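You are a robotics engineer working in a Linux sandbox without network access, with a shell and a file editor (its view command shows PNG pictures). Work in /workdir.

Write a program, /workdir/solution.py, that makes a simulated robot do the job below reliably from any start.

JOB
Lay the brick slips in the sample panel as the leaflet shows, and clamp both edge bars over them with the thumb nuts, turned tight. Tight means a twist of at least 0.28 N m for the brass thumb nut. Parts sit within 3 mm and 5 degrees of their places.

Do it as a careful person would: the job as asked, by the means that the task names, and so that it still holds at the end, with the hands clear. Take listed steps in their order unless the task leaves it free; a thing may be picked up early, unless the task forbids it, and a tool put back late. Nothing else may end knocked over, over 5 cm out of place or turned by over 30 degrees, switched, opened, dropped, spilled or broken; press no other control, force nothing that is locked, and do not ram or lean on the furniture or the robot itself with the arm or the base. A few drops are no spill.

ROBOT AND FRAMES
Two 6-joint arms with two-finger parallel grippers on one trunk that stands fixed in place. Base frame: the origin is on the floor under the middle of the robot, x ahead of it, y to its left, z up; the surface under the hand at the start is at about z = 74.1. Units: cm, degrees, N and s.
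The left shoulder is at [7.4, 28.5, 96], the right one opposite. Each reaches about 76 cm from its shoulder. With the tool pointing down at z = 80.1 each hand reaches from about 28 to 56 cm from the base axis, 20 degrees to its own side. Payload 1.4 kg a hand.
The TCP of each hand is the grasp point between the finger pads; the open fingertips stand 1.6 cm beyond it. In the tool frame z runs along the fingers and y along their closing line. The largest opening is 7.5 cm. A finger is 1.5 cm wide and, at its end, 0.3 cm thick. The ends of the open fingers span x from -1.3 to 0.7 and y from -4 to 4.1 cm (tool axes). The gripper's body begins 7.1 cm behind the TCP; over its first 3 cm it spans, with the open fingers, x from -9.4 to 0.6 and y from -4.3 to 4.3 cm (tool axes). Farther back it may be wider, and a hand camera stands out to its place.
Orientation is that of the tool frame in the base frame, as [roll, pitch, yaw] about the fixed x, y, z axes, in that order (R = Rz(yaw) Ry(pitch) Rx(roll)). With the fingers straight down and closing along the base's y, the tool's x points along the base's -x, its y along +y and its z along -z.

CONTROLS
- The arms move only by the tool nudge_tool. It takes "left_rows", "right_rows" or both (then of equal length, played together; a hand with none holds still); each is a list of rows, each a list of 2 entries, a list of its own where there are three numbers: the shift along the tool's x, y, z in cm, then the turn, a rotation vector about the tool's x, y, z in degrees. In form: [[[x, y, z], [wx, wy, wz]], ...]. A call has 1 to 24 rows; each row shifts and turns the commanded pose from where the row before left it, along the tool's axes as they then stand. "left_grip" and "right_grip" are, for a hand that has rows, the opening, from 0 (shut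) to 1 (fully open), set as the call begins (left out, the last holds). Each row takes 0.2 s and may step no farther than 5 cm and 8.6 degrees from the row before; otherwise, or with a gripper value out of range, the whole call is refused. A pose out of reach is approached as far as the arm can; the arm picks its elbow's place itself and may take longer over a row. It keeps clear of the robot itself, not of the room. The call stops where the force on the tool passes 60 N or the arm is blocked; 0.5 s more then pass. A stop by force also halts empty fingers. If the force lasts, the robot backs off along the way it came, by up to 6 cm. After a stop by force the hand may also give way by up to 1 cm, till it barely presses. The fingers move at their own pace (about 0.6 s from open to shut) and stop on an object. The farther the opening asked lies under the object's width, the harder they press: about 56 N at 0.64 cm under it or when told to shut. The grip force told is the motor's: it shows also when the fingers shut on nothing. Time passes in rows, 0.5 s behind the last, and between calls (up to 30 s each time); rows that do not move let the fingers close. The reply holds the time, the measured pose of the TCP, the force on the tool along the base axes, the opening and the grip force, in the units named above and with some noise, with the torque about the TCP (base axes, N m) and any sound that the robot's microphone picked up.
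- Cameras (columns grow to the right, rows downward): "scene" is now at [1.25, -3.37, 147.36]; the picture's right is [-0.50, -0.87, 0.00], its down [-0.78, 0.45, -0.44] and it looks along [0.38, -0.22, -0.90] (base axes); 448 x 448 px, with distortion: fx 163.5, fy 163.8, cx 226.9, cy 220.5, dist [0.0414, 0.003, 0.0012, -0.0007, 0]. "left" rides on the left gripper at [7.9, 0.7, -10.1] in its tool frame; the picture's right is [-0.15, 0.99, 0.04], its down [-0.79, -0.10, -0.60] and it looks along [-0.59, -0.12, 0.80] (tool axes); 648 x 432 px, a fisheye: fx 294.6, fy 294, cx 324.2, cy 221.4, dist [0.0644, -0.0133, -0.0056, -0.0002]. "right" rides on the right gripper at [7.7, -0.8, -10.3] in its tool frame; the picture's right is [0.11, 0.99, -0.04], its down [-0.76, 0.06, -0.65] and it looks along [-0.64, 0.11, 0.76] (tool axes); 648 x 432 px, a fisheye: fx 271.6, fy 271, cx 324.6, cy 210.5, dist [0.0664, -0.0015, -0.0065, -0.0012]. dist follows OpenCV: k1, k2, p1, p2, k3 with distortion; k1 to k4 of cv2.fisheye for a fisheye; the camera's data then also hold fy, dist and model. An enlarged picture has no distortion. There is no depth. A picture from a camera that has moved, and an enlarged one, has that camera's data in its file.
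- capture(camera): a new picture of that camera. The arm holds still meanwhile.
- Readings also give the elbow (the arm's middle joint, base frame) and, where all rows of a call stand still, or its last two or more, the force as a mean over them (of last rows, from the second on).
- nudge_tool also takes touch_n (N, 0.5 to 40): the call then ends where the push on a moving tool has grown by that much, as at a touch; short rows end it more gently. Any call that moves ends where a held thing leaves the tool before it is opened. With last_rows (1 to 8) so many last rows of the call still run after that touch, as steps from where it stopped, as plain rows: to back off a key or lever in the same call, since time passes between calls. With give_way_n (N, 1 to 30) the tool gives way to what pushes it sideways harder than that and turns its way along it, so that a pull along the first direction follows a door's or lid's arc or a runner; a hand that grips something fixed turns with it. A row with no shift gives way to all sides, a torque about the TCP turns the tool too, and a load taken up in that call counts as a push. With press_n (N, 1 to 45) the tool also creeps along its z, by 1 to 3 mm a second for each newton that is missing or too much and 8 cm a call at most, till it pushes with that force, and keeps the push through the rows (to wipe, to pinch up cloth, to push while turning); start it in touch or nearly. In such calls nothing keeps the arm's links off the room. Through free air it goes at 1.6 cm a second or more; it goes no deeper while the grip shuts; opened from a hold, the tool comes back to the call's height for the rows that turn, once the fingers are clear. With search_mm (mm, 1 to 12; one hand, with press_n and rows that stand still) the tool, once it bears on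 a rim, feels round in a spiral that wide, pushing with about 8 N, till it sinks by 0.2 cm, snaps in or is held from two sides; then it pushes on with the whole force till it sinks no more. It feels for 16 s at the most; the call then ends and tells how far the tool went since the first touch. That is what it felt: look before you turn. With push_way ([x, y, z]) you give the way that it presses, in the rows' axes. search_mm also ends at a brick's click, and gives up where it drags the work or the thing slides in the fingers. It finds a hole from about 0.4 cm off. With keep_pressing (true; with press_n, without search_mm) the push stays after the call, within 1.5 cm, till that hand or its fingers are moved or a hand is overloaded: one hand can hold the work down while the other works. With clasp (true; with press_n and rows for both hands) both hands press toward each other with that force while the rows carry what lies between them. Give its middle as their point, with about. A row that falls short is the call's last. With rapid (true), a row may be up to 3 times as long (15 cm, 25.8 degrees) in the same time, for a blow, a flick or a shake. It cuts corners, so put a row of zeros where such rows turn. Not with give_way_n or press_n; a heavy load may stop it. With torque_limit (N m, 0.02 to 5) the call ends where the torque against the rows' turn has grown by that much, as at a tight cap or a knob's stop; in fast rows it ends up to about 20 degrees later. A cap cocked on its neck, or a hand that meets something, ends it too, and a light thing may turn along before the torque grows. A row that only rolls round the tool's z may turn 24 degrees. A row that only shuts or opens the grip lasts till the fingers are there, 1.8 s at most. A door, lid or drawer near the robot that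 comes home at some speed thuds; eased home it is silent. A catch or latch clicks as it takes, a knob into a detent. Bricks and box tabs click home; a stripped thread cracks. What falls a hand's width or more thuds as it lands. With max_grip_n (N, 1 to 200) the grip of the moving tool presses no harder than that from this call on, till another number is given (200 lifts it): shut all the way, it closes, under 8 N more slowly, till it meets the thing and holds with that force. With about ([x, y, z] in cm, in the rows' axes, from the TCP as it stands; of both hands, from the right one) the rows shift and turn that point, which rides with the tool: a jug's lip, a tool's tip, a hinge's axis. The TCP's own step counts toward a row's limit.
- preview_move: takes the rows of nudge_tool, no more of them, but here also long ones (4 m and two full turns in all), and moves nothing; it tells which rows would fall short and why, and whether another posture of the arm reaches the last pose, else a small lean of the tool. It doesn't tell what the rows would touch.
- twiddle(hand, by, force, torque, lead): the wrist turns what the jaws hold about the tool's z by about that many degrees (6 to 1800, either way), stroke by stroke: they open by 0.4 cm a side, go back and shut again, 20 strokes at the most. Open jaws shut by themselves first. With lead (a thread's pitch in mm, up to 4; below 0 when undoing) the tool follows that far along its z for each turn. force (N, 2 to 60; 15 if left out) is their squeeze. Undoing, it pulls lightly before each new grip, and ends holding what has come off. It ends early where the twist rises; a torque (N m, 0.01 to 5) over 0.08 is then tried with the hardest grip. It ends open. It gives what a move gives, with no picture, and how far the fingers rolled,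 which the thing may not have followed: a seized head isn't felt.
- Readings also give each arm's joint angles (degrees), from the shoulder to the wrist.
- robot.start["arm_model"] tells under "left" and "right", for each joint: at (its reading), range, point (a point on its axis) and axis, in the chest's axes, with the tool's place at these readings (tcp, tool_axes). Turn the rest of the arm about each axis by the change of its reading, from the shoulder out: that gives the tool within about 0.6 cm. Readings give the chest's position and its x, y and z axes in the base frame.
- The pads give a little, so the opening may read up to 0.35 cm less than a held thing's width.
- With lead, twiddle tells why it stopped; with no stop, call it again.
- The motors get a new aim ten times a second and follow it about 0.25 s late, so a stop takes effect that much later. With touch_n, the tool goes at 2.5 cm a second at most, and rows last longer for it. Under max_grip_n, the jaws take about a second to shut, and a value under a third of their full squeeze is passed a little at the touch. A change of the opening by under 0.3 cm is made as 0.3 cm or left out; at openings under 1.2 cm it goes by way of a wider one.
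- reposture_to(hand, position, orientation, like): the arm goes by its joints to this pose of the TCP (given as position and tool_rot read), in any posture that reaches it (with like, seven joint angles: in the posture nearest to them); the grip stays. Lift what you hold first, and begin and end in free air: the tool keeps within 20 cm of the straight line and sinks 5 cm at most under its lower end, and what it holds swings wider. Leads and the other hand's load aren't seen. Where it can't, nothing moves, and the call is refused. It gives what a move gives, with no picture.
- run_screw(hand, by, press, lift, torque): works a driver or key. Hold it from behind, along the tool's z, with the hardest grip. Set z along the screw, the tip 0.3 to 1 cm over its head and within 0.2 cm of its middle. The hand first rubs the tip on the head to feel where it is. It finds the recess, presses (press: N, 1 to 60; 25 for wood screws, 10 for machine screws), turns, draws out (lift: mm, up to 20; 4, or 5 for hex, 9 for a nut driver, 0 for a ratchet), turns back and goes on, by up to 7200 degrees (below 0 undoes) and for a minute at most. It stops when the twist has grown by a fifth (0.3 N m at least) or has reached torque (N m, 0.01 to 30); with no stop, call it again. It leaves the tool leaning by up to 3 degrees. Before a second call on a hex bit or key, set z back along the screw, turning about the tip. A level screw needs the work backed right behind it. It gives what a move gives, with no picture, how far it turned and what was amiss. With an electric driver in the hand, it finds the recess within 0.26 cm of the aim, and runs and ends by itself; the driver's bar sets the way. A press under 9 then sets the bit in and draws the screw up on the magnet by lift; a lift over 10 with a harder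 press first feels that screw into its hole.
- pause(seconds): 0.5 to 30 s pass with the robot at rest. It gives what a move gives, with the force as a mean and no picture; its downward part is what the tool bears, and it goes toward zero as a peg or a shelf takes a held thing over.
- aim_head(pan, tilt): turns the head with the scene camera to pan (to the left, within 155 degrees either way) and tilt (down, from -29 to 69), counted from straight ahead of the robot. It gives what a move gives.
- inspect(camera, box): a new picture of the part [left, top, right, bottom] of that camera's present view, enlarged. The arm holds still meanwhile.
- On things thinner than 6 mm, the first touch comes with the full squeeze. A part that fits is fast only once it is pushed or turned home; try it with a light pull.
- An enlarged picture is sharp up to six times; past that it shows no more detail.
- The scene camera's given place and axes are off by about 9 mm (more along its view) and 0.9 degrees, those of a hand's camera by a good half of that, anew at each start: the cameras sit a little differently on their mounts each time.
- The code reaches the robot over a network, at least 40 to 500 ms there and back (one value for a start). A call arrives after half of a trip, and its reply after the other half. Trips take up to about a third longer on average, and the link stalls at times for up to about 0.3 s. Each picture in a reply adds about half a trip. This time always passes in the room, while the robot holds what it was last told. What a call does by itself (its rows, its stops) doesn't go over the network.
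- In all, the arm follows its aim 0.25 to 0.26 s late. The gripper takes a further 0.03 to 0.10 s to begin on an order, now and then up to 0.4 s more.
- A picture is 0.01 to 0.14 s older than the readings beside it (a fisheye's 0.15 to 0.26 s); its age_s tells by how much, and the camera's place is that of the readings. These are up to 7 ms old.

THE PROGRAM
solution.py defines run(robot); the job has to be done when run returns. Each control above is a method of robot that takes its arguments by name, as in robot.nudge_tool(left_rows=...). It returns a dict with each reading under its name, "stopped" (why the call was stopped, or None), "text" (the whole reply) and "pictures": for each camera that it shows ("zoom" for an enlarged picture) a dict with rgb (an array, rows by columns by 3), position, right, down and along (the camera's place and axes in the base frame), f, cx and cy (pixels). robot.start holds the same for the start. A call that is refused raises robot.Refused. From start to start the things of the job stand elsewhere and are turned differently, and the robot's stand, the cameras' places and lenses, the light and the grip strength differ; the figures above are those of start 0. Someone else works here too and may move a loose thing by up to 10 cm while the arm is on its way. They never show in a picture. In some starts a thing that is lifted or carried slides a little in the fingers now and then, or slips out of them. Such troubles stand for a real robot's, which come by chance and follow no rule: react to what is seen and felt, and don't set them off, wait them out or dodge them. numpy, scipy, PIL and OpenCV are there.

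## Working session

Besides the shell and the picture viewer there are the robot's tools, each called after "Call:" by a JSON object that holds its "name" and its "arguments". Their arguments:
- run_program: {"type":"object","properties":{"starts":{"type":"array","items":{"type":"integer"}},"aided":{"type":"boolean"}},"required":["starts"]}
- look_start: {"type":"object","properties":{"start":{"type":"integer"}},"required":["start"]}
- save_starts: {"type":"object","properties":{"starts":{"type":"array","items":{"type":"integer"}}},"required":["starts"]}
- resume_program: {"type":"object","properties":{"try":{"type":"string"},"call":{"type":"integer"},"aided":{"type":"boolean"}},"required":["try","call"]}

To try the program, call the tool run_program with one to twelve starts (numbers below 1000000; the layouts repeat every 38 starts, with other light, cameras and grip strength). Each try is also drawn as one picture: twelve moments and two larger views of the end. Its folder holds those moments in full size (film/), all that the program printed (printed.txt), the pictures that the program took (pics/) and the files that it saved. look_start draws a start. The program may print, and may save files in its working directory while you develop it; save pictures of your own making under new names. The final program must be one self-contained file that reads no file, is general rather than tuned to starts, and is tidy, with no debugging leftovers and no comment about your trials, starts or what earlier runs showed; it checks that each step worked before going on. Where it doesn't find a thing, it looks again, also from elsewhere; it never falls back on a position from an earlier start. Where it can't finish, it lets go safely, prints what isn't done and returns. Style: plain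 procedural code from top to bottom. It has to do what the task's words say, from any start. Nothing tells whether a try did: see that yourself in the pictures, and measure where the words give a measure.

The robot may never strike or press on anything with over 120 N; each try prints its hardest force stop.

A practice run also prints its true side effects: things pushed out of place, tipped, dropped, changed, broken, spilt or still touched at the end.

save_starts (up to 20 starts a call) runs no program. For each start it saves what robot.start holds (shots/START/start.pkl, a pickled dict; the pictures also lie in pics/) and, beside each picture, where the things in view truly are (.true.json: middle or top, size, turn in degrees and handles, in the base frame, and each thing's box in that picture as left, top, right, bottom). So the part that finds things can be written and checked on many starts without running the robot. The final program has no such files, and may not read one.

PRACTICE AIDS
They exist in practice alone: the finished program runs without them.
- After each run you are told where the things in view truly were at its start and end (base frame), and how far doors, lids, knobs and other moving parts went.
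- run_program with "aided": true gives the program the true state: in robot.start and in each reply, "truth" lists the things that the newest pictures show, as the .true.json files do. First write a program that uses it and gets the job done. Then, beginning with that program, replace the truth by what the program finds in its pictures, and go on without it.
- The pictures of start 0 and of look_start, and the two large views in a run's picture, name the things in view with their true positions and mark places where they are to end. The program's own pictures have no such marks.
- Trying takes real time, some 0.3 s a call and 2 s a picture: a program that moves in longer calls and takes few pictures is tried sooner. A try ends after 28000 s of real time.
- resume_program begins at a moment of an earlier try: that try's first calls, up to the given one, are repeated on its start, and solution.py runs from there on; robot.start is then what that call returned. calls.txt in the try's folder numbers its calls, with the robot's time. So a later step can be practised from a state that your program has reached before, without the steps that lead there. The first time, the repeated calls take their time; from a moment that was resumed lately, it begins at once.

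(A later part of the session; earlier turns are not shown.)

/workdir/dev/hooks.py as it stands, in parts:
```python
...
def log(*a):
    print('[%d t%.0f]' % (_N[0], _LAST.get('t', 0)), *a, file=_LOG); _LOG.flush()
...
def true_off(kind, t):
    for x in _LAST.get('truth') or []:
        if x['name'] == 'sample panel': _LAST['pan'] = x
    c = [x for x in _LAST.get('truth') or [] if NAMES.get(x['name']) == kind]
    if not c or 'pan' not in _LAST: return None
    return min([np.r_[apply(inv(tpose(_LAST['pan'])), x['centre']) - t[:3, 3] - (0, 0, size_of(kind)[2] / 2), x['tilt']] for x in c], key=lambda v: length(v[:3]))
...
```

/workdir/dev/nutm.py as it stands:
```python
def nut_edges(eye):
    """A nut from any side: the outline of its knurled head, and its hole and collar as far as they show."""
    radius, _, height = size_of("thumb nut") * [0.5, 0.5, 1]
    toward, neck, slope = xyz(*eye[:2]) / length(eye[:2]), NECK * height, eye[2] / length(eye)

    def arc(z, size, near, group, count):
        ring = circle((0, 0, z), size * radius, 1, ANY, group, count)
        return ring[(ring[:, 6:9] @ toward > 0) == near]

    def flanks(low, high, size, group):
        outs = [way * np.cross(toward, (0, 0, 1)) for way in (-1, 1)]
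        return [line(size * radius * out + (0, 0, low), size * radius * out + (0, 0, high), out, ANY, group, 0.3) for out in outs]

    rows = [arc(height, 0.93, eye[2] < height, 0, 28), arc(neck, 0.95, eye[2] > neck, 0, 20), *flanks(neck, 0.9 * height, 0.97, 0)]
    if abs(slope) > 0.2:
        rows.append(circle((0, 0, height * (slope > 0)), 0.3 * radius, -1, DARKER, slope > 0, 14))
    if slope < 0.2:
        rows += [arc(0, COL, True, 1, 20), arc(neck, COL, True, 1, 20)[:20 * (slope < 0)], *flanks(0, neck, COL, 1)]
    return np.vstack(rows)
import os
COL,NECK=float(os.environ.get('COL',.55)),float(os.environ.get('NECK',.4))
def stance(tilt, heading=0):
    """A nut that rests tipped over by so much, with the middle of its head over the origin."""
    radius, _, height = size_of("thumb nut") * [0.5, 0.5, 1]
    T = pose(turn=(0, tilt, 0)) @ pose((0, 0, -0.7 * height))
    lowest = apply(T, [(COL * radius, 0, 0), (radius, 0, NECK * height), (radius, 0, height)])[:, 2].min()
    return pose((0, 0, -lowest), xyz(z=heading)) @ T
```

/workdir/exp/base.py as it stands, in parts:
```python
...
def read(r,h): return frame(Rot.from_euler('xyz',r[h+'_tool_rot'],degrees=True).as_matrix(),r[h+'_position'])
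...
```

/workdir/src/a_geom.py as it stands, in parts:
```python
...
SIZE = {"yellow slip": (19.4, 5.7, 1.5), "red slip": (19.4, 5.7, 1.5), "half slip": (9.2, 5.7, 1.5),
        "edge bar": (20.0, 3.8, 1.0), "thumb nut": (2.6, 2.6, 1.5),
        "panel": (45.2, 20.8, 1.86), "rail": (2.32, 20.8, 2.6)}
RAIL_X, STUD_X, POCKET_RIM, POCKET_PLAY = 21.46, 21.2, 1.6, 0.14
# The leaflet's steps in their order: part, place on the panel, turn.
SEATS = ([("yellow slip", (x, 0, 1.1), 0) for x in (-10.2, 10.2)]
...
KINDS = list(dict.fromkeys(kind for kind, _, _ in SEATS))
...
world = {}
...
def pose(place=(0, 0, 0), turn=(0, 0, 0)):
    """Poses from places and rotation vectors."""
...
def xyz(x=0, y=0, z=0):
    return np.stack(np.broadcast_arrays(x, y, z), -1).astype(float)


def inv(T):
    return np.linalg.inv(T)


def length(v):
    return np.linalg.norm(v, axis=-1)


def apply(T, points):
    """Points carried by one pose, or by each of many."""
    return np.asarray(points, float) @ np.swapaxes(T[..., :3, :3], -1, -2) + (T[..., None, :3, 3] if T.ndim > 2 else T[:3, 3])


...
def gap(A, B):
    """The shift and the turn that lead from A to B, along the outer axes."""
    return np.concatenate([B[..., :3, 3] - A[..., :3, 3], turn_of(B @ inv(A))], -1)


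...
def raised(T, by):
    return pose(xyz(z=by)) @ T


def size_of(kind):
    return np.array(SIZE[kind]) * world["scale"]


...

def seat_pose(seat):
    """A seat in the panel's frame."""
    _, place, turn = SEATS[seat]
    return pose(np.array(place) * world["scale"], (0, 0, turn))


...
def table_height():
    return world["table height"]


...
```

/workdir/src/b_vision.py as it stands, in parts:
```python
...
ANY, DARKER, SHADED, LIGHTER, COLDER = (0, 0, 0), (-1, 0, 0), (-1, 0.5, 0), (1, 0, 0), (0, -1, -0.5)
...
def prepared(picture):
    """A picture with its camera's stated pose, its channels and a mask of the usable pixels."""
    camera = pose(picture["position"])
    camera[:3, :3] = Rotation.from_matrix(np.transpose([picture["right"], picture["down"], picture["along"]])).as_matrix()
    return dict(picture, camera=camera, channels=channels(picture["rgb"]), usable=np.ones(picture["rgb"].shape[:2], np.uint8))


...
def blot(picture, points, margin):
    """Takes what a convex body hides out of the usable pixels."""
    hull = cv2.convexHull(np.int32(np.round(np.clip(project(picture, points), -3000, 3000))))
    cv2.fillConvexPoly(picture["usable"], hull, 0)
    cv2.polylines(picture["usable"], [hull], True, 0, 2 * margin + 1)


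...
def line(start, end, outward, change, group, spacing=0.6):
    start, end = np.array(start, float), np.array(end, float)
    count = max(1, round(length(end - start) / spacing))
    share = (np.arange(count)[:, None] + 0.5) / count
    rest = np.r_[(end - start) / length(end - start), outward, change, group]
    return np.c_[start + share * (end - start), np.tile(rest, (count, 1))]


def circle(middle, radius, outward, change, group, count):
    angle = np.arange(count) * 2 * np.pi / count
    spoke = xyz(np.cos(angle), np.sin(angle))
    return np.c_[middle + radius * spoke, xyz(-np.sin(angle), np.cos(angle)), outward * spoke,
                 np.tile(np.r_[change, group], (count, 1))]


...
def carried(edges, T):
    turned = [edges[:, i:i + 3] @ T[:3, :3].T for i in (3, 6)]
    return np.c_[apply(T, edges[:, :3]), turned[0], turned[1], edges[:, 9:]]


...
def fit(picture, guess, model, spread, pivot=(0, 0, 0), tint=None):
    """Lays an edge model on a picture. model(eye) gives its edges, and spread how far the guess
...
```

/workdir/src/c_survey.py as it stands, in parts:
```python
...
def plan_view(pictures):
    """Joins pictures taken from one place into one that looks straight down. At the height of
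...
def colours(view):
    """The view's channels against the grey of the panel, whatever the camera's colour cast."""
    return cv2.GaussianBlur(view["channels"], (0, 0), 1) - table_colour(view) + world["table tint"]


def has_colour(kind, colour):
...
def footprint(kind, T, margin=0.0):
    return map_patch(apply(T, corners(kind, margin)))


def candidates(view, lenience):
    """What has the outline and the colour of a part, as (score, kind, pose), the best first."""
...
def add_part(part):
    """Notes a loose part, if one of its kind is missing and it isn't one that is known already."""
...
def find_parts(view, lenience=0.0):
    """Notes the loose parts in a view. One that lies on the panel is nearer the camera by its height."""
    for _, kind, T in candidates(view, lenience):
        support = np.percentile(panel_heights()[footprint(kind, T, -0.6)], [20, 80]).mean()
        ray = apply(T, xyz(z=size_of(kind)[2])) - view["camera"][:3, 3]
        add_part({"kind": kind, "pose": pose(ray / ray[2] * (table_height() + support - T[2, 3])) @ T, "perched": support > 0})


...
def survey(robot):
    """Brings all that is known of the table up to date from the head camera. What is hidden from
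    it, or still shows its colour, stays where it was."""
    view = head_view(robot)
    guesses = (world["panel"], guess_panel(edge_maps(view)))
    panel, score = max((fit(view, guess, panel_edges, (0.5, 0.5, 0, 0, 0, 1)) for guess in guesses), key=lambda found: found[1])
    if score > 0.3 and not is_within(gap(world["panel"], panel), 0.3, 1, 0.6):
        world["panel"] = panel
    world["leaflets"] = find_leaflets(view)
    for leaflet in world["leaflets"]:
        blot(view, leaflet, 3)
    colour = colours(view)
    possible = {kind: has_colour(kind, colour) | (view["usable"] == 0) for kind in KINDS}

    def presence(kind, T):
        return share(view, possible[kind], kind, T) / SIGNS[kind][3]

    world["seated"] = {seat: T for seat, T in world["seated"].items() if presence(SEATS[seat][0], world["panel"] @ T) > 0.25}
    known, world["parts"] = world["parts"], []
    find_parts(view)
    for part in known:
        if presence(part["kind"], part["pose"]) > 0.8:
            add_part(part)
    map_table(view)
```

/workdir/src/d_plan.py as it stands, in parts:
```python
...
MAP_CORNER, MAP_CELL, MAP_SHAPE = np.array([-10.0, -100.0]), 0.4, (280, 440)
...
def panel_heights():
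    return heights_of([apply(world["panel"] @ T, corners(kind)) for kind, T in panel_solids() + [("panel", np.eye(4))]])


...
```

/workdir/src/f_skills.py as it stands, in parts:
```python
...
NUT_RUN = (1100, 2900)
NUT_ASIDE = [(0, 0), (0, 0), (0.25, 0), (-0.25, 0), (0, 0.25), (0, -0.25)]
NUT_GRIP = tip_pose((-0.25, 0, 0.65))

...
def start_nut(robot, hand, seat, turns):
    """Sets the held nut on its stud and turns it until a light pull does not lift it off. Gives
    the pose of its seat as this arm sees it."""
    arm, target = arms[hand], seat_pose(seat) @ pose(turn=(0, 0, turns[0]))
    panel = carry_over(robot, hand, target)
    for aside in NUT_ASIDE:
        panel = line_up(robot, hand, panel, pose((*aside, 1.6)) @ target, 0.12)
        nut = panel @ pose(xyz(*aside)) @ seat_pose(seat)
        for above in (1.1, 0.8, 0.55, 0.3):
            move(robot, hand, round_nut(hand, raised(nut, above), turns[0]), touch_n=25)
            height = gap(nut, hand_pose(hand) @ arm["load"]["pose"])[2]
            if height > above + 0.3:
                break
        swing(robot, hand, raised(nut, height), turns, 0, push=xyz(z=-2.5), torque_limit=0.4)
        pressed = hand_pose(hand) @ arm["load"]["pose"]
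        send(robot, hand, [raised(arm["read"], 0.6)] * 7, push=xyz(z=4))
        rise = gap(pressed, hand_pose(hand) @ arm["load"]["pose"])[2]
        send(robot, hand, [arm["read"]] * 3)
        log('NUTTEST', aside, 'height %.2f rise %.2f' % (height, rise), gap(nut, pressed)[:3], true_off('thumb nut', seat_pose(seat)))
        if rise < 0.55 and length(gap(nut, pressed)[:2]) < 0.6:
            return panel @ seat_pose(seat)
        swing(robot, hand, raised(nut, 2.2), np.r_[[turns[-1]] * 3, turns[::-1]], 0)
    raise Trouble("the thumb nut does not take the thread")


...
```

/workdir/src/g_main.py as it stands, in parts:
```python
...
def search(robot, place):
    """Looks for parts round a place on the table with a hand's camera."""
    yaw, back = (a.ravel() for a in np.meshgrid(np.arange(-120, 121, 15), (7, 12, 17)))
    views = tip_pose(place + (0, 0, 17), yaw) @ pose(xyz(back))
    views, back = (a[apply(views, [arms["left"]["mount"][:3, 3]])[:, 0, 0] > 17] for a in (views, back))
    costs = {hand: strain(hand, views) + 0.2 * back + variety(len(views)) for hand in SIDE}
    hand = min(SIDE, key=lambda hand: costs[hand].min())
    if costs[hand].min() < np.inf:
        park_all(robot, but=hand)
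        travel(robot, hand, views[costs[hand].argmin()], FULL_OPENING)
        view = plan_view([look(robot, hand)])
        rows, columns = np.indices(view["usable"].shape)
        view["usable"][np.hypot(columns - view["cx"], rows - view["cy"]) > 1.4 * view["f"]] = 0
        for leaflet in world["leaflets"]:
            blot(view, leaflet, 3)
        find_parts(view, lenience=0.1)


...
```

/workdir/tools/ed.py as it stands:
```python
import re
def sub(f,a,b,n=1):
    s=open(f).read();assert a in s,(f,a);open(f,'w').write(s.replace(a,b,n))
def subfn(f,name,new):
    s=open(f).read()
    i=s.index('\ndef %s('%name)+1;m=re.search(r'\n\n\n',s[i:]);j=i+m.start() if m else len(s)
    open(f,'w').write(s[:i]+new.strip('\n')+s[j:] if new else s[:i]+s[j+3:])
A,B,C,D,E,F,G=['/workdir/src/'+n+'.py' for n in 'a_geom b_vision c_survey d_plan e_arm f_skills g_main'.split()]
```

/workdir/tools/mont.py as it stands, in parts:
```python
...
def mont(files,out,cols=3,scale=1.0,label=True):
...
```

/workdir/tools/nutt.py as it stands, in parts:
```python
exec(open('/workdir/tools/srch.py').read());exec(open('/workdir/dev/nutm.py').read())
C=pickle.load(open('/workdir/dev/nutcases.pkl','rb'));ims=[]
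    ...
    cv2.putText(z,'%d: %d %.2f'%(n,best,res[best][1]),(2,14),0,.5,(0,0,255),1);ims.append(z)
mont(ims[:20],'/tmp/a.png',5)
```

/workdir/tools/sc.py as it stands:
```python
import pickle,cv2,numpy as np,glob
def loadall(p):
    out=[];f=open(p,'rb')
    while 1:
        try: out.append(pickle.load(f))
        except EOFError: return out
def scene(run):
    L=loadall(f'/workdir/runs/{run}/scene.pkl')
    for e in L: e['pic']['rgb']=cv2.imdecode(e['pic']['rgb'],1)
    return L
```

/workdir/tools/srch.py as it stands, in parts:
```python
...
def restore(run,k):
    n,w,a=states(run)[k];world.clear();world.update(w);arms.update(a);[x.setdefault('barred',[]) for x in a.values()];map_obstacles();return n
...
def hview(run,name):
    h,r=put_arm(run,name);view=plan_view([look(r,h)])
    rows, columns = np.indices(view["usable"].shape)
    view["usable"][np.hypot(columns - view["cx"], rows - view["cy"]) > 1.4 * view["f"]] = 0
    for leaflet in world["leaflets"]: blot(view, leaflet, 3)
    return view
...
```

Call:
{"name": "resume_program", "arguments": {"try": "042_start10", "call": 538, "aided": true}}

```text
start 10: the program ran to its end; ended at 941 s after 80 calls; force stops 0; side effects: none; picture: runs/044_start10/film.png
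truly, at the start (base frame, cm): sample panel middle [39.5, -21.8, 76.2], turned -97.0 degrees; yellow brick slip middle [36.7, 7.6, 74.8], turned -24.0 degrees; yellow brick slip middle [29.0, -52.8, 74.8], turned 2.0 degrees; red brick slip middle [39.1, 21.6, 74.8], turned 17.0 degrees; red brick slip middle [35.7, -64.5, 74.8], turned 150.0 degrees; brown half slip middle [64.8, -0.9, 74.8], turned 143.0 degrees; brown half slip middle [60.5, 13.5, 74.8], turned 179.0 degrees; brown half slip middle [49.3, -55.0, 74.8], turned 168.0 degrees; brown half slip middle [56.0, -63.6, 74.8], turned 63.0 degrees; edge bar middle [24.6, -11.4, 74.6], turned -2.0 degrees; edge bar middle [23.1, -35.3, 74.6], turned -9.0 degrees; brass thumb nut middle [59.7, -24.7, 74.8], turned 84.0 degrees; brass thumb nut middle [52.8, -21.5, 74.8], turned 126.0 degrees; fence nut middle [47.5, 37.7, 74.8], turned -110.0 degrees; leaflet middle [73.3, -29.2, 87.2], turned -88.0 degrees; fence nut middle [50.6, 44.0, 74.8], turned -132.0 degrees
truly, at the end (base frame, cm): sample panel middle [39.5, -21.7, 76.2], turned -97.0 degrees; yellow brick slip middle [40.7, -12.1, 75.9], turned -97.0 degrees; yellow brick slip middle [38.3, -31.3, 75.9], turned 83.0 degrees; red brick slip middle [33.2, -20.9, 75.9], turned -97.0 degrees; red brick slip middle [45.7, -22.4, 75.9], turned -97.0 degrees; brown half slip middle [47.5, -8.1, 75.9], turned 83.0 degrees; brown half slip middle [34.9, -6.6, 75.9], turned 83.0 degrees; brown half slip middle [44.0, -36.8, 75.9], turned 83.0 degrees; brown half slip middle [31.4, -35.3, 75.9], turned -97.0 degrees; edge bar middle [37.0, -41.6, 77.1], turned -97.0 degrees; edge bar middle [41.9, -1.8, 77.1], turned -97.0 degrees; brass thumb nut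 middle [59.7, -24.7, 74.8], turned 84.0 degrees; brass thumb nut middle [37.1, -41.6, 79.0], turned -67.0 degrees; leaflet middle [73.3, -29.2, 87.2], turned -88.0 degrees; cross screwdriver middle [34.7, 49.8, 75.6], turned 53.0 degrees
```

```bash
cd /workdir && grep -v "fit#\|settle" runs/044_start10/out.txt | cut -c1-170 | tail -42
```

```text
[24 t848] NUTTEST (0.7, 0) height 0.86 rise 0.87 [-0.12  0.66  0.88] [ 0.34 -0.53  1.5   3.  ]
[26 t855]   swing True 2 156 [-0.24 -0.12 -0.23  0.38  0.14 -0.07] Tz -0.1 2.31 [4.4, -2.3, -1.5]
[27 t856]   move [ 0.06  0.02  0.02 -0.38 -0.36 -0.13] lead [0.27 0.05 0.26] [4.5, -1.9, -2.2]
[29 t857]   move [-0.03  0.01 -0.05  0.11  0.06  0.25] lead [0.24 0.06 0.21] [1.8, 0.6, -0.2]
[30 t857]   lined 4 [ 0.03  0.   -0.09  0.01 -0.18 -0.21] true [-0.08  0.12 -0.2   0.  ]
[31 t858]   move [-0.13 -0.06 -0.17 -0.08  0.51 -0.23] lead [0.14 0.08 0.04] [-1.7, -0.1, 0.9]
[32 t859]   move [ 0.15  0.   -0.02  0.26 -0.06  0.07] lead [0.32 0.13 0.02] [-2.6, 1.3, 1.1]
[33 t860]   move [ 0.12 -0.02 -0.25  0.12 -0.09 -0.04] lead [ 0.45  0.12 -0.22] [-3.7, 0.7, 2.8]
[34 t861]   move [ 0.11  0.01 -0.46  0.2  -0.15  0.03] lead [ 0.57  0.14 -0.68] [-3.6, -0.1, 6.5]
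[36 t867]   swing True 2 12 [ 0.08 -0.39  0.07 -0.4  -0.65  0.36] Tz 0.07 2.31 [0.1, -1.2, 3.1]
[38 t870] NUTTEST (0, -0.5) height 0.76 rise 0.82 [ 0.11 -0.41  0.83] [ 0.84 -0.47  1.6   7.  ]
[40 t877]   swing True 2 156 [-0.38 -0.15 -0.21  0.62  0.09 -0.12] Tz -0.09 2.31 [5.4, -1.6, -3.1]
[41 t878]   move [ 0.15 -0.04 -0.03  0.02 -0.26  0.21] lead [0.5  0.03 0.19] [-0.7, 1.0, 0.0]
[43 t879]   move [-0.05 -0.09 -0.01 -0.02 -0.18 -0.14] lead [0.49 0.03 0.18] [-2.4, 1.0, 0.6]
[44 t880]   move [-0.28  0.07 -0.02  0.14  0.43 -0.36] lead [0.23 0.16 0.16] [3.7, -0.5, -1.4]
[45 t881]   move [ 0.26 -0.    0.06 -0.14 -0.34  0.25] lead [0.49 0.16 0.22] [-1.1, 0.5, -1.6]
[46 t882]   move [0.02 0.06 0.01 0.   0.04 0.02] lead [0.45 0.06 0.23] [-3.4, -0.4, -1.5]
[48 t883]   move [ 0.01  0.09 -0.02  0.16  0.11  0.27] lead [0.46 0.15 0.21] [-0.4, 0.1, -0.1]
[49 t883]   lined 9 [ 0.07  0.01  0.11  0.15  0.07 -0.23] true [0.01 0.09 0.   8.  ]
[50 t884]   move [-0.2   0.03 -0.38 -0.03  0.74 -0.07] lead [ 0.26  0.19 -0.17] [-0.3, -0.2, 2.1]
[52 t891]   swing True 2 12 [-0.45  0.   -0.53  0.65  0.9   0.04] Tz 0.05 2.31 [6.1, -3.4, -1.9]
[54 t894] NUTTEST (-0.35, 0) height 1.49 rise 0.81 [-0.48  0.03  0.95] [ 0.18 -0.85  1.7   6.  ]
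[56 t901]   swing True 2 156 [-0.31 -0.12 -0.15  0.62  0.3  -0.34] Tz -0.03 2.31 [1.6, -0.9, -1.9]
[57 t902]   move [-0.   -0.08 -0.15 -0.3   0.19 -0.53] lead [ 0.3   0.01 -0.01] [2.1, -0.8, 1.0]
[59 t903]   move [ 0.01 -0.01  0.05 -0.12  0.17 -0.02] lead [0.31 0.01 0.04] [-1.3, -0.3, 0.6]
[60 t903]   lined 4 [0.03 0.09 0.11 0.43 0.19 0.13] true [0.05 0.24 0.   8.  ]
[61 t904]   move [ 0.08  0.08 -0.07  0.06 -0.15  0.65] lead [ 0.38  0.05 -0.02] [-1.4, -0.8, 0.5]
[62 t905]   move [ 0.07  0.05 -0.2   0.36 -0.23 -0.25] lead [ 0.46  0.1  -0.22] [0.3, -0.3, 1.7]
[63 t906]   move [ 0.06  0.02 -0.4   0.28 -0.18  0.01] lead [ 0.55  0.19 -0.63] [-2.7, 1.0, 5.2]
[65 t912]   swing True 2 12 [-0.19  0.32 -0.05  1.31  0.31  0.3 ] Tz 0.06 2.31 [4.7, -0.2, 1.8]
[67 t915] NUTTEST (0, 0) height 0.95 rise 1.06 [-0.2   0.36  0.89] [-0.04 -0.68  2.    3.  ]
[69 t922]   swing True 2 156 [-0.26 -0.13 -0.06  0.84  0.4  -0.07] Tz -0.05 2.31 [0.7, 0.4, -1.1]
[70 t923]   move [ 0.   -0.04 -0.11  0.09  0.42  0.25] lead [ 0.24  0.02 -0.04] [-1.3, -1.3, 1.7]
[71 t923]   lined 2 [-0.08  0.04  0.15  0.52  0.27  0.08] true [-0.04  0.13  0.    7.  ]
[72 t924]   move [ 0.04 -0.02 -0.07 -0.01 -0.06 -0.09] lead [ 0.29 -0.   -0.1 ] [-1.7, -0.4, 1.4]
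[73 t925]   move [ 0.02 -0.   -0.25  0.04  0.02 -0.17] lead [ 0.33  0.04 -0.35] [-1.9, 0.6, 3.2]
[74 t926]   move [ 0.03 -0.   -0.47  0.04  0.02 -0.05] lead [ 0.38  0.08 -0.82] [-1.9, 0.6, 6.8]
[76 t935]   swing True 2 12 [ 0.04  0.09 -0.    0.58 -0.19  0.43] Tz 0.07 2.29 [0.9, -0.2, 0.5]
[78 t938] NUTTEST (0, 0) height 1.02 rise 0.14 [0.04 0.11 1.02] [0.07 0.04 0.8  0.  ]
[78 t938] STARTED right 11 69 156 12 true [0.07 0.04 0.8  0.  ]
[80 t941]   move [ 0.4  -0.11  0.36 -0.67 -0.94 -0.34] lead [0.49 0.03 0.34] [0.4, 0.7, -1.5]
[80 t941] SCREWED right 11 71
```

```bash
cd /workdir && python3 - <<'E'
exec(open('tools/ed.py').read())
sub(F,'''        log('NUTTEST', aside, 'height %.2f rise %.2f' % (height, rise), gap(nut, pressed)[:3], true_off('thumb nut', seat_pose(seat)))\n''','')
sub(F,'NUT_ASIDE = [(0, 0), (0, 0), (0.25, 0), (-0.25, 0), (0, 0.25), (0, -0.25)]\n','')
sub(F,'for aside in NUT_ASIDE:','for aside in [(0, 0)] * 3 + [(0.25, 0), (-0.25, 0), (0, 0.25), (0, -0.25)]:')
sub(F,'if height > above + 0.3:','if above + 0.3 < height < 1.25:')
import json,glob,collections
c=collections.Counter()
for f in glob.glob('shots/*/pics/*scene.true.json'):
    j=json.load(open(f));L=j if isinstance(j,list) else j.get('things',j)
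    for t in L:
        if 'thumb' in t['name'] or 'bar' in t['name'] or 'slip' in t['name']: c[t['name'],round(t.get('tilt',-1))]+=1
print(c,len(glob.glob('shots/*')))
E
NECK=.33 COL=.6 timeout 550 python3 tools/nutt.py > /tmp/nutt.txt; awk '{printf "%s %s %s %s %s %s | ", $1,$2,$3,$4,$5,$6; if (NR%3==0) print ""}' /tmp/nutt.txt
```

```text
Counter({('brown half slip', 0): 160, ('yellow brick slip', 0): 80, ('red brick slip', 0): 80, ('edge bar', 0): 80, ('brass thumb nut', 0): 78}) 40
0 0 0:0.85 180:0.06 90:0.43 46:0.49 | 1 0 0:0.78 180:0.06 90:0.44 46:0.44 | 2 0 0:0.81 180:0.02 90:0.38 46:0.49 | 
3 0 0:0.84 180:0.04 90:0.43 46:0.44 | 4 0 0:0.83 180:0.19 90:0.44 46:0.50 | 5 0 0:0.77 180:0.11 90:0.43 46:0.45 | 
6 0 0:0.79 180:0.14 90:0.38 46:0.54 | 7 0 0:0.84 180:0.24 90:0.52 46:0.43 | 8 180 0:0.60 180:0.61 90:0.59 46:0.45 | 
9 180 0:0.50 180:0.64 90:0.45 46:0.50 | 10 0 0:0.68 180:0.65 90:0.56 46:0.45 | 11 180 0:0.34 180:0.65 90:0.50 46:0.45 | 
12 0 0:0.86 180:0.13 90:0.41 46:0.46 | 13 0 0:0.78 180:0.16 90:0.44 46:0.43 | 14 0 0:0.79 180:0.05 90:0.38 46:0.49 | 
15 0 0:0.80 180:0.07 90:0.41 46:0.41 | 16 0 0:0.85 180:0.06 90:0.38 46:0.55 | 17 0 0:0.84 180:0.07 90:0.43 46:0.47 | 
18 0 0:0.80 180:0.15 90:0.42 46:0.47 | 19 0 0:0.76 180:0.18 90:0.34 46:0.49 | 20 0 0:0.78 180:0.18 90:0.41 46:0.58 | 
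21 0 0:0.83 180:0.32 90:0.46 46:0.40 | 22 0 0:0.85 180:0.17 90:0.40 46:0.40 | 23 0 0:0.77 180:0.13 90:0.45 46:0.38 | 
24 0 0:0.67 180:0.21 90:0.40 46:0.52 | 25 0 0:0.81 180:0.11 90:0.44 46:0.44 | 26 0 0:0.87 180:0.21 90:0.40 46:0.45 | 
27 90 0:0.03 180:0.03 90:0.05 46:0.04 | 28 90 0:0.16 180:0.25 90:0.81 46:0.42 | 29 90 0:0.11 180:0.29 90:0.83 46:0.49 | 
30 90 0:0.01 180:0.22 90:0.62 46:0.37 | 31 90 0:0.25 180:0.42 90:0.81 46:0.45 | 32 90 0:0.18 180:0.19 90:0.82 46:0.46 | 
33 0 0:0.80 180:0.19 90:0.40 46:0.49 | 34 0 0:0.80 180:0.11 90:0.41 46:0.44 | 35 0 0:0.74 180:0.09 90:0.37 46:0.42 | 
36 0 0:0.87 180:0.09 90:0.43 46:0.46 | 37 0 0:0.76 180:0.19 90:0.40 46:0.50 | 38 90 0:0.01 180:0.03 90:0.04 46:0.04 | 
39 90 0:0.28 180:0.33 90:0.66 46:0.39 | 40 0 0:0.78 180:0.14 90:0.41 46:0.49 | 41 0 0:0.74 180:0.15 90:0.41 46:0.47 | 
42 0 0:0.80 180:0.22 90:0.41 46:0.31 | 43 0 0:0.73 180:0.13 90:0.47 46:0.39 | 44 0 0:0.80 180:0.08 90:0.40 46:0.52 | 
45 0 0:0.85 180:0.23 90:0.47 46:0.40 | 46 0 0:0.88 180:0.18 90:0.36 46:0.42 | 47 0 0:0.87 180:0.11 90:0.45 46:0.44 | 
48 0 0:0.70 180:0.09 90:0.36 46:0.44 | 49 0 0:0.87 180:0.14 90:0.46 46:0.42 | 50 0 0:0.75 180:0.21 90:0.46 46:0.41 | 
51 0 0:0.79 180:0.16 90:0.40 46:0.41 | 52 0 0:0.70 180:0.14 90:0.37 46:0.43 | 53 0 0:0.84 180:0.15 90:0.43 46:0.44 | 
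54 0 0:0.80 180:0.08 90:0.41 46:0.49 | 55 0 0:0.82 180:0.20 90:0.42 46:0.44 | 56 0 0:0.89 180:0.19 90:0.45 46:0.49 | 
57 0 0:0.90 180:0.27 90:0.46 46:0.47 | 58 0 0:0.82 180:0.05 90:0.37 46:0.48 | 59 0 0:0.85 180:0.13 90:0.47 46:0.47 | 
60 0 0:0.86 180:0.18 90:0.42 46:0.46 | 61 0 0:0.77 180:0.19 90:0.46 46:0.36 | 62 0 0:0.67 180:0.17 90:0.39 46:0.48 | 
63 0 0:0.87 180:0.17 90:0.44 46:0.42 | 64 0 0:0.83 180:0.23 90:0.43 46:0.42 | 65 0 0:0.82 180:0.21 90:0.43 46:0.44 | 
66 0 0:0.71 180:0.16 90:0.43 46:0.49 | 67 0 0:0.75 180:0.30 90:0.43 46:0.53 | 68 0 0:0.80 180:0.04 90:0.37 46:0.44 | 
69 0 0:0.82 180:0.37 90:0.49 46:0.48 | 70 0 0:0.79 180:0.17 90:0.40 46:0.51 | 71 0 0:0.74 180:0.22 90:0.42 46:0.41 | 
72 0 0:0.76 180:0.08 90:0.37 46:0.45 | 73 0 0:0.87 180:0.10 90:0.43 46:0.47 | 74 0 0:0.76 180:0.15 90:0.41 46:0.45 | 
75 0 0:0.78 180:0.28 90:0.43 46:0.40 | 76 0 0:0.79 180:0.06 90:0.37 46:0.48 | 77 0 0:0.81 180:0.09 90:0.43 46:0.49 | 
78 0 0:0.73 180:0.19 90:0.38 46:0.58 | 79 0 0:0.85 180:0.22 90:0.50 46:0.48 | 80 0 0:0.78 180:0.12 90:0.44 46:0.49 | 
81 0 0:0.81 180:0.12 90:0.39 46:0.50 | 82 0 0:0.81 180:0.05 90:0.40 46:0.52 | 83 0 0:0.88 180:0.07 90:0.44 46:0.45 | 
84 0 0:0.82 180:0.17 90:0.42 46:0.49 | 85 46 0:0.07 180:0.07 90:0.13 46:0.17 | 86 0 0:0.77 180:0.17 90:0.41 46:0.52 | 
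87 0 0:0.81 180:0.11 90:0.44 46:0.45 | 88 0 0:0.76 180:0.19 90:0.45 46:0.53 | 89 0 0:0.73 180:0.21 90:0.43 46:0.43 | 
90 0 0:0.82 180:0.12 90:0.41 46:0.49 | 91 0 0:0.78 180:0.24 90:0.45 46:0.49 | 92 90 0:0.01 180:0.20 90:0.37 46:0.33 | 
93 90 0:0.30 180:0.30 90:0.54 46:0.45 | 94 46 0:0.24 180:0.30 90:0.37 46:0.37 | 95 90 0:0.09 180:0.31 90:0.46 46:0.30 | 
96 90 0:0.06 180:0.36 90:0.50 46:0.36 | 97 0 0:0.79 180:0.04 90:0.34 46:0.46 | 98 0 0:0.81 180:0.10 90:0.40 46:0.49 | 
99 0 0:0.70 180:0.29 90:0.38 46:0.42 | 100 0 0:0.72 180:0.33 90:0.41 46:0.32 | 101 0 0:0.75 180:0.05 90:0.36 46:0.47 | 
102 0 0:0.88 180:0.27 90:0.47 46:0.47 | 103 0 0:0.81 180:0.18 90:0.47 46:0.48 | 104 0 0:0.86 180:0.17 90:0.41 46:0.48 | 
105 0 0:0.83 180:0.05 90:0.41 46:0.57 | 106 0 0:0.71 180:0.18 90:0.44 46:0.45 | 107 0 0:0.77 180:0.19 90:0.40 46:0.45 | 
108 0 0:0.71 180:0.17 90:0.50 46:0.43 | 109 0 0:0.75 180:0.26 90:0.37 46:0.40 | 110 0 0:0.83 180:0.22 90:0.43 46:0.43 | 
111 0 0:0.86 180:0.19 90:0.38 46:0.50 | 112 0 0:0.72 180:0.19 90:0.46 46:0.45 | 113 0 0:0.76 180:0.16 90:0.36 46:0.58 | 
114 0 0:0.85 180:0.16 90:0.46 46:0.39 | 115 0 0:0.78 180:0.15 90:0.42 46:0.45 | 116 0 0:0.78 180:0.38 90:0.48 46:0.42 | 
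117 0 0:0.76 180:0.07 90:0.36 46:0.49 | 118 0 0:0.84 180:0.07 90:0.42 46:0.42 | 119 0 0:0.78 180:0.06 90:0.41 46:0.44 | 
120 0 0:0.78 180:0.14 90:0.50 46:0.45 | 121 0 0:0.83 180:0.18 90:0.40 46:0.52 | 122 0 0:0.89 180:0.09 90:0.40 46:0.37 | 
123 0 0:0.82 180:0.14 90:0.40 46:0.49 | 124 0 0:0.87 180:0.18 90:0.45 46:0.45 | 
```

```bash
cd /workdir && cat tools/sv.py | head -40; ls runs | tr '\n' ' '; grep -h SURVEY runs/042_start10/out.txt | cut -c1-150
```

```text
import sys,glob,pickle,time
sys.path.insert(0,'/workdir/tools')
from sc import *; from mont import mont; from truth import truth
for f in sorted(glob.glob('/workdir/src/[a-g]_*.py')): exec(compile(open(f).read(),f,'exec'))
heading=lambda T: np.degrees(np.arctan2(T[..., 1, 0], T[..., 0, 0]))
np.set_printoptions(suppress=True,precision=2,linewidth=170)
NAMES = {'yellow brick slip': 'yellow slip', 'red brick slip': 'red slip', 'brown half slip': 'half slip', 'edge bar': 'edge bar', 'brass thumb nut': 'thumb nut'}
def tpose(t): return pose(t['centre'][:2] + [t['foot_top_z'][0]], (0, 0, t['yaw'] + (90 if t['name'] == 'edge bar' else 0)))
RUNS={}
for r in sorted(glob.glob('/workdir/runs/*/scene.pkl')):
    r=r.split('/')[-2]
    if 33<=int(r[:3])<=35: RUNS[int(r.split('start')[1])]=r
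def case(s,k=0):
    L=scene(RUNS[s] if isinstance(s,int) else s)
    tr={}
    for e in L[k:k+(4 if k==0 else 3)]:
        for t in e['truth'] or []:
            if 'centre' in t: tr[(t['name'],tuple(t['centre']))]=t
    return [e['pic'] for e in L[k:k+3]],list(tr.values())
def fresh():
    world.clear();world.update({"scale": 1.0, "table height": 74.1, "parts": [], "seated": {}, "slack": set(), "clutter": np.zeros(MAP_SHAPE),"table": map_points()[...,0]>25});map_obstacles()
def setup(s,k=0):
    global head_view
    import os
    fresh();pics,tr=case(s);world['head error']=np.eye(4)
    head_view=lambda r: plan_view([dict(q,camera=world['head error']@q['camera']) for q in map(prepared,pics)])
    pan=[t for t in tr if t['name']=='sample panel'][0]
    fn=f'/tmp/pan_{s}.pkl'
    if os.path.exists(fn): world.update(pickle.load(open(fn,'rb')))
    else: find_panel(None);pickle.dump(world,open(fn,'wb'))
    v=head_view(None);world['table tint']=table_colour(v)-top_colour(v,'panel',world['panel'])
    if not os.environ.get('ROUGH'): set_scale(pan['size'][0]/45.2)
    P=tpose(pan);map_obstacles()
    if P[:3,0]@world['panel'][:3,0]<0: P=P@pose(turn=(0,0,180))
    if k: pics,tr=case(s,k)
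    r=world['scale']/(pan['size'][0]/45.2);out=[]
    for t in tr:
        if t['name'] in NAMES:
            T=inv(P)@tpose(t);T[:3,3]*=r;out.append((NAMES[t['name']],world['panel']@T))
    return out
002_start1 004_start1 005_start0 005_start2 005_start3 005_start4 005_start5 005_start6 006_start1 007_start1 007_start21 007_start3 008_start21 009_start1 009_start21 009_start3 010_start1 010_start2 011_start3 012_start3 013_start3 014_start3 015_start3 016_start3 017_start3 018_start3 019_start3 020_start0 020_start3 021_start0 021_start3 022_start0 023_start5 024_start0 024_start3 025_start0 025_start3 026_start3 027_start0 028_start0 029_start0 030_start0 031_start0 032_start0 033_start2 033_start3 033_start7 033_start8 034_start10 034_start11 034_start12 034_start13 034_start14 034_start15 034_start16 034_start32 034_start33 034_start34 034_start37 034_start9 035_start17 035_start18 035_start19 035_start20 035_start22 035_start23 035_start24 035_start25 035_start26 035_start27 035_start28 035_start29 036_start13 036_start17 036_start2 036_start26 036_start33 036_start34 036_start7 036_start9 037_start9 038_start12 038_start16 038_start26 038_start32 038_start33 038_start34 038_start6 038_start9 039_start32 040_start6 041_start0 041_start1 041_start3 041_start32 041_start4 041_start5 041_start6 041_start9 042_start10 042_start11 042_start32 042_start6 042_start8 042_start9 043_start6 044_start10 [13 t19] SURVEY [] [ 39.39 -22.2   74.1 ] [('r', [38.5, 21.2]), ('r', [35.6, -65.2]), ('h', [49.2, -55.5]), ('h', [56.0, -64.2]), ('h', [64.5, -1.1]),
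[66 t144] SURVEY [] [ 38.97 -21.95  74.95] [('r', [35.2, -64.4]), ('r', [38.3, 21.1]), ('h', [48.7, -54.9]), ('h', [63.8, -1.1]), ('y', [36.0, 7.3]), 
[112 t226] SURVEY [1] [ 38.97 -21.95  74.95] [('r', [35.2, -64.4]), ('r', [38.3, 21.1]), ('h', [48.7, -54.9]), ('h', [55.4, -63.5]), ('h', [59.5, 13.1
[153 t289] SURVEY [0, 1] [ 38.97 -21.95  74.95] [('r', [35.2, -64.4]), ('r', [38.3, 21.1]), ('h', [48.7, -54.9]), ('h', [55.4, -63.5]), ('h', [63.8, -
[234 t410] SURVEY [0, 1, 2, 3] [ 38.97 -21.95  74.95] [('h', [48.7, -54.9]), ('h', [63.8, -1.1]), ('h', [55.4, -63.5]), ('h', [59.5, 13.1]), ('e', [22
[449 t700] SURVEY [0, 1, 2, 3, 4, 5, 6, 7] [ 38.97 -21.95  74.95] [('e', [24.1, -11.5]), ('e', [22.6, -35.3]), ('t', [58.8, -24.8]), ('t', [52.1, -21.
[538 t810] SURVEY [0, 1, 2, 3, 4, 5, 6, 7, 8, 9] [ 38.97 -21.95  74.95] [('t', [58.9, -24.8]), ('t', [52.1, -21.5])] 
[575 t869] SURVEY [0, 1, 2, 3, 4, 5, 6, 7, 8, 9] [ 38.97 -21.95  74.95] [('t', [58.9, -24.8])] MISSING
[607 t957] SURVEY [0, 1, 2, 3, 4, 5, 6, 7, 8, 9] [ 38.97 -21.95  74.95] [('t', [58.9, -24.8])] MISSING
[621 t989] SURVEY [0, 1, 2, 3, 4, 5, 6, 7, 8, 9] [ 38.97 -21.95  74.95] [('t', [58.9, -24.8])] MISSING
[657 t1091] SURVEY [0, 1, 2, 3, 4, 5, 6, 7, 8, 9] [ 38.97 -21.95  74.95] [('t', [58.9, -24.8])] MISSING
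[687 t1173] SURVEY [0, 1, 2, 3, 4, 5, 6, 7, 8, 9] [ 38.97 -21.95  74.95] [('t', [58.9, -24.7])] MISSING
```

```bash
cd /workdir && cp -r src /tmp/src_before_nuts && python3 - <<'E'
exec(open('tools/ed.py').read())
sub(A,'''# The leaflet's steps''','''# A nut's knurled head stands on a collar: the collar's radius and height, and the height of the head's middle.
COLLAR_RADIUS, COLLAR_HEIGHT, NUT_HEAD = 0.78, 0.5, 1.0
# The leaflet's steps''')
sub(A,'''def seat_pose(seat):''','''def stance(tip):
    """A nut that rests tipped over by this angle, with the middle of its head over the origin."""
    radius, _, height = np.multiply(SIZE["thumb nut"], (0.5, 0.5, 1))
    profile = np.array([(COLLAR_RADIUS, 0, 0), (radius, 0, COLLAR_HEIGHT), (radius, 0, height)]) * world["scale"]
    T = pose(turn=(0, tip, 0)) @ pose((0, 0, -NUT_HEAD * world["scale"]))
    return raised(T, -apply(T, profile)[:, 2].min())


def tipping(T):
    """How far a part is tipped over, to the nearest quarter turn."""
    return 90 * round(np.degrees(np.arccos(np.clip(T[2, 2], -1, 1))) / 90)


def ground_under(T):
    """The level pose on which a part rests in its stance."""
    head = xyz(z=NUT_HEAD * world["scale"])
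    return pose(apply(T, head) - apply(stance(tipping(T)), head), xyz(z=np.degrees(np.arctan2(-T[0, 1], T[1, 1]))))


def seat_pose(seat):''')
subfn(B,'nut_edges','''
def nut_edges(eye):
    """A nut from any side: the outline of its knurled head, and its hole and collar as far as they show."""
    radius, _, height = size_of("thumb nut") * [0.5, 0.5, 1]
    collar, neck = COLLAR_RADIUS * world["scale"], COLLAR_HEIGHT * world["scale"]
    toward, slope = xyz(*eye[:2]) / length(eye[:2]), eye[2] / length(eye)

    def arc(z, size, near, group, count):
        ring = circle((0, 0, z), size, 1, ANY, group, count)
        return ring[(ring[:, 6:9] @ toward > 0) == near]

    def flanks(low, high, size, group):
        outs = [way * np.cross(toward, (0, 0, 1)) for way in (-1, 1)]
        return [line(size * out + (0, 0, low), size * out + (0, 0, high), out, ANY, group, 0.3) for out in outs]

    rows = [arc(height, 0.93 * radius, eye[2] < height, 0, 28), arc(neck, 0.95 * radius, eye[2] > neck, 0, 20),
            *flanks(neck, 0.9 * height, 0.97 * radius, 0)]
    if abs(slope) > 0.2:
        rows.append(circle((0, 0, height * (slope > 0)), 0.3 * radius, -1, DARKER, slope > 0, 14))
    if slope < 0.2:
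        rows += [arc(0, collar, True, 1, 20), *flanks(0, neck, collar, 1)]
    if slope < 0:
        rows.append(arc(neck, collar, True, 1, 20))
    return np.vstack(rows)
''')
s=open(B).read().rstrip('\n')+'''


def fit_loose_nut(picture, guess, spread):
    """Fits a nut that may lie upright, on its rim or upside down, which way it shows the faintest edges."""
    fits = []
    for tip, heading in [(0, 0), (180, 0)] + [(90, heading) for heading in range(0, 360, 20)]:
        lie = pose(turn=(0, 0, heading)) @ stance(tip)
        T, score = fit(picture, ground_under(guess), lambda eye: carried(nut_edges(apply(inv(lie), eye)), lie),
                       (*spread[:3], 0.5, 0.5, 6 * (tip == 90)), xyz(z=NUT_HEAD))
        fits.append((score + 0.15 * (tip == 180), T @ lie, score))
    return max(fits, key=lambda found: found[0])[1:]


'''
open(B,'w').write(s)

# survey
subfn(C,'find_parts','''
def stray_nuts(view):
    """The patches of brass that are new since the nuts' turn came, as candidates: a dropped nut may lie any way up."""
    before, colour = world["before nuts"], colours(view)
    new = (length(colour - colours(before)) > 0.1) & has_colour("thumb nut", colour) & view["usable"] & before["usable"]
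    _, _, sizes, middles = cv2.connectedComponentsWithStats(np.uint8(cv2.blur(np.float32(new), (7, 7)) > 0.4))
    found = [(area, "thumb nut", pose(xyz(*MAP_CORNER + middle[::-1] * MAP_CELL / 2, table_height())))
             for area, middle in zip(sizes[:, -1] * MAP_CELL ** 2 / 4, middles) if 1 < area < 12]
    return sorted(found, key=lambda candidate: -candidate[0])


def note_parts(view, found):
    """Notes the candidates of a view as loose parts. One that lies on the panel is nearer the camera by its height."""
    for _, kind, T in found:
        support = np.percentile(panel_heights()[footprint(kind, T, -0.6)], [20, 80]).mean()
        ray = apply(T, xyz(z=size_of(kind)[2])) - view["camera"][:3, 3]
        add_part({"kind": kind, "pose": pose(ray / ray[2] * (table_height() + support - T[2, 3])) @ T, "perched": support > 0})
''')
sub(C,'''    find_parts(view)
    for part in known:
        if presence(part["kind"], part["pose"]) > 0.8:
            add_part(part)
''','''    note_parts(view, candidates(view, 0))
    for part in known:
        if presence(part["kind"], part["pose"]) > 0.8:
            add_part(part)
    if not any(map(open_seats, KINDS[:-1])):
        world.setdefault("before nuts", view)
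        note_parts(view, stray_nuts(view))
''')
sub(G,'find_parts(view, lenience=0.1)','note_parts(view, candidates(view, 0.1))')
E
cat > /tmp/t7.py <<'E'
exec(open('/workdir/tools/srch.py').read())
import re
def hv(L,n):
    i=[e['n'] for e in L].index(n-3)
    v=plan_view([dict(q,camera=world['head error']@q['camera']) for q in (prepared(e['pic']) for e in L[i:i+4])])
    for l in world['leaflets']: blot(v,l,3)
    return v
for f in sorted(glob.glob('/workdir/runs/0[34]*/out.txt')):
    run=f.split('/')[-2]
    ns=[int(re.match(r'\[(\d+)',l)[1]) for l in open(f) if 'SURVEY [0, 1, 2, 3, 4, 5, 6, 7, 8, 9' in l]
    if len(ns)<2: continue
    restore(run,-1);L=scene(run)
    world['before nuts']=hv(L,ns[0])
    for n in ns[1:]:
        v=hv(L,n);S=stray_nuts(v)
        print(run,n,[(round(a,1),apply(inv(world['panel']),T[:3,3])[:2].round(0).tolist()) for a,_,T in S])
E
python3 /tmp/t7.py
```

```text
036_start13 657 [(np.float64(9.1), [23.0, 1.0]), (np.float64(6.9), [-22.0, 1.0])]
036_start17 471 [(np.float64(4.9), [-26.0, 5.0])]
036_start17 497 [(np.float64(4.9), [-26.0, 4.0])]
036_start17 684 [(np.float64(8.9), [24.0, 2.0]), (np.float64(3.9), [-22.0, 0.0])]
036_start2 606 [(np.float64(8.3), [22.0, 2.0]), (np.float64(5.1), [-20.0, 1.0])]
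036_start26 460 [(np.float64(10.2), [23.0, 2.0]), (np.float64(8.6), [35.0, 31.0])]
036_start26 471 [(np.float64(10.0), [23.0, 2.0]), (np.float64(8.6), [35.0, 31.0])]
036_start26 482 [(np.float64(10.1), [23.0, 2.0]), (np.float64(8.6), [35.0, 31.0])]
036_start26 493 [(np.float64(9.9), [23.0, 2.0]), (np.float64(8.6), [35.0, 31.0])]
036_start26 504 [(np.float64(10.2), [23.0, 2.0]), (np.float64(8.6), [35.0, 31.0])]
036_start33 526 [(np.float64(9.9), [21.0, 2.0]), (np.float64(7.0), [32.0, 29.0])]
036_start33 537 [(np.float64(10.0), [21.0, 2.0]), (np.float64(7.0), [32.0, 29.0])]
036_start33 587 [(np.float64(10.1), [21.0, 2.0]), (np.float64(7.0), [32.0, 29.0])]
036_start33 636 [(np.float64(9.9), [21.0, 2.0]), (np.float64(7.0), [32.0, 29.0])]
036_start33 682 [(np.float64(9.9), [21.0, 2.0]), (np.float64(7.0), [32.0, 29.0])]
036_start7 869 [(np.float64(10.1), [24.0, 2.0]), (np.float64(7.1), [-23.0, 1.0]), (np.float64(2.1), [19.0, -2.0]), (np.float64(2.1), [-8.0, -3.0]), (np.float64(1.3), [-15.0, -3.0])]
038_start12 727 [(np.float64(11.2), [25.0, 2.0]), (np.float64(8.4), [-23.0, 2.0])]
038_start16 776 [(np.float64(9.2), [23.0, 2.0]), (np.float64(3.7), [-22.0, 0.0])]
038_start26 673 [(np.float64(10.1), [23.0, 2.0]), (np.float64(6.7), [-23.0, 2.0])]
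038_start33 765 [(np.float64(9.8), [21.0, 2.0]), (np.float64(9.2), [-21.0, 2.0])]
038_start34 617 [(np.float64(7.4), [21.0, 2.0]), (np.float64(4.1), [-20.0, 1.0])]
042_start10 575 []
042_start10 607 []
042_start10 621 []
042_start10 657 []
042_start10 687 []
042_start32 711 [(np.float64(8.4), [24.0, 1.0]), (np.float64(4.3), [-22.0, 1.0])]
042_start6 835 [(np.float64(6.8), [21.0, 1.0]), (np.float64(5.1), [-20.0, 1.0])]
042_start8 718 [(np.float64(8.4), [22.0, 2.0]), (np.float64(4.9), [-20.0, 1.0])]
042_start9 656 [(np.float64(10.8), [25.0, 2.0]), (np.float64(8.0), [-23.0, 1.0])]
```

```bash
cd /workdir && cat > /tmp/t8.py <<'E'
exec(open('/tmp/t7.py').read().split('for f in sorted')[0])
ims=[]
for run,a,b in (('042_start10',538,575),('036_start7',None,869)):
    restore(run,-1);L=scene(run)
    ns=[int(re.match(r'\[(\d+)',l)[1]) for l in open(f'/workdir/runs/{run}/out.txt') if 'SURVEY [0, 1, 2, 3, 4, 5, 6, 7, 8, 9' in l]
    va,vb=hv(L,ns[0]),hv(L,b)
    d=length(colours(va)-colours(vb))
    c=np.int32((world['panel'][:2,3]-MAP_CORNER)/.2)
    cut=lambda im: cv2.resize(im[c[0]+70:c[0]-70:-1,c[1]+130:c[1]-130:-1].copy(),None,fx=2,fy=2)
    ims+=[cut(vb['rgb'][...,::-1]),cut(np.dstack([np.uint8(np.clip(d*1200,0,255))]*3)),cut(np.dstack([np.uint8(has_colour('thumb nut',colours(vb))*255)]*3))]
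mont(ims,'/tmp/a.png',3)
E
python3 /tmp/t8.py
```

```text
(no output)
```

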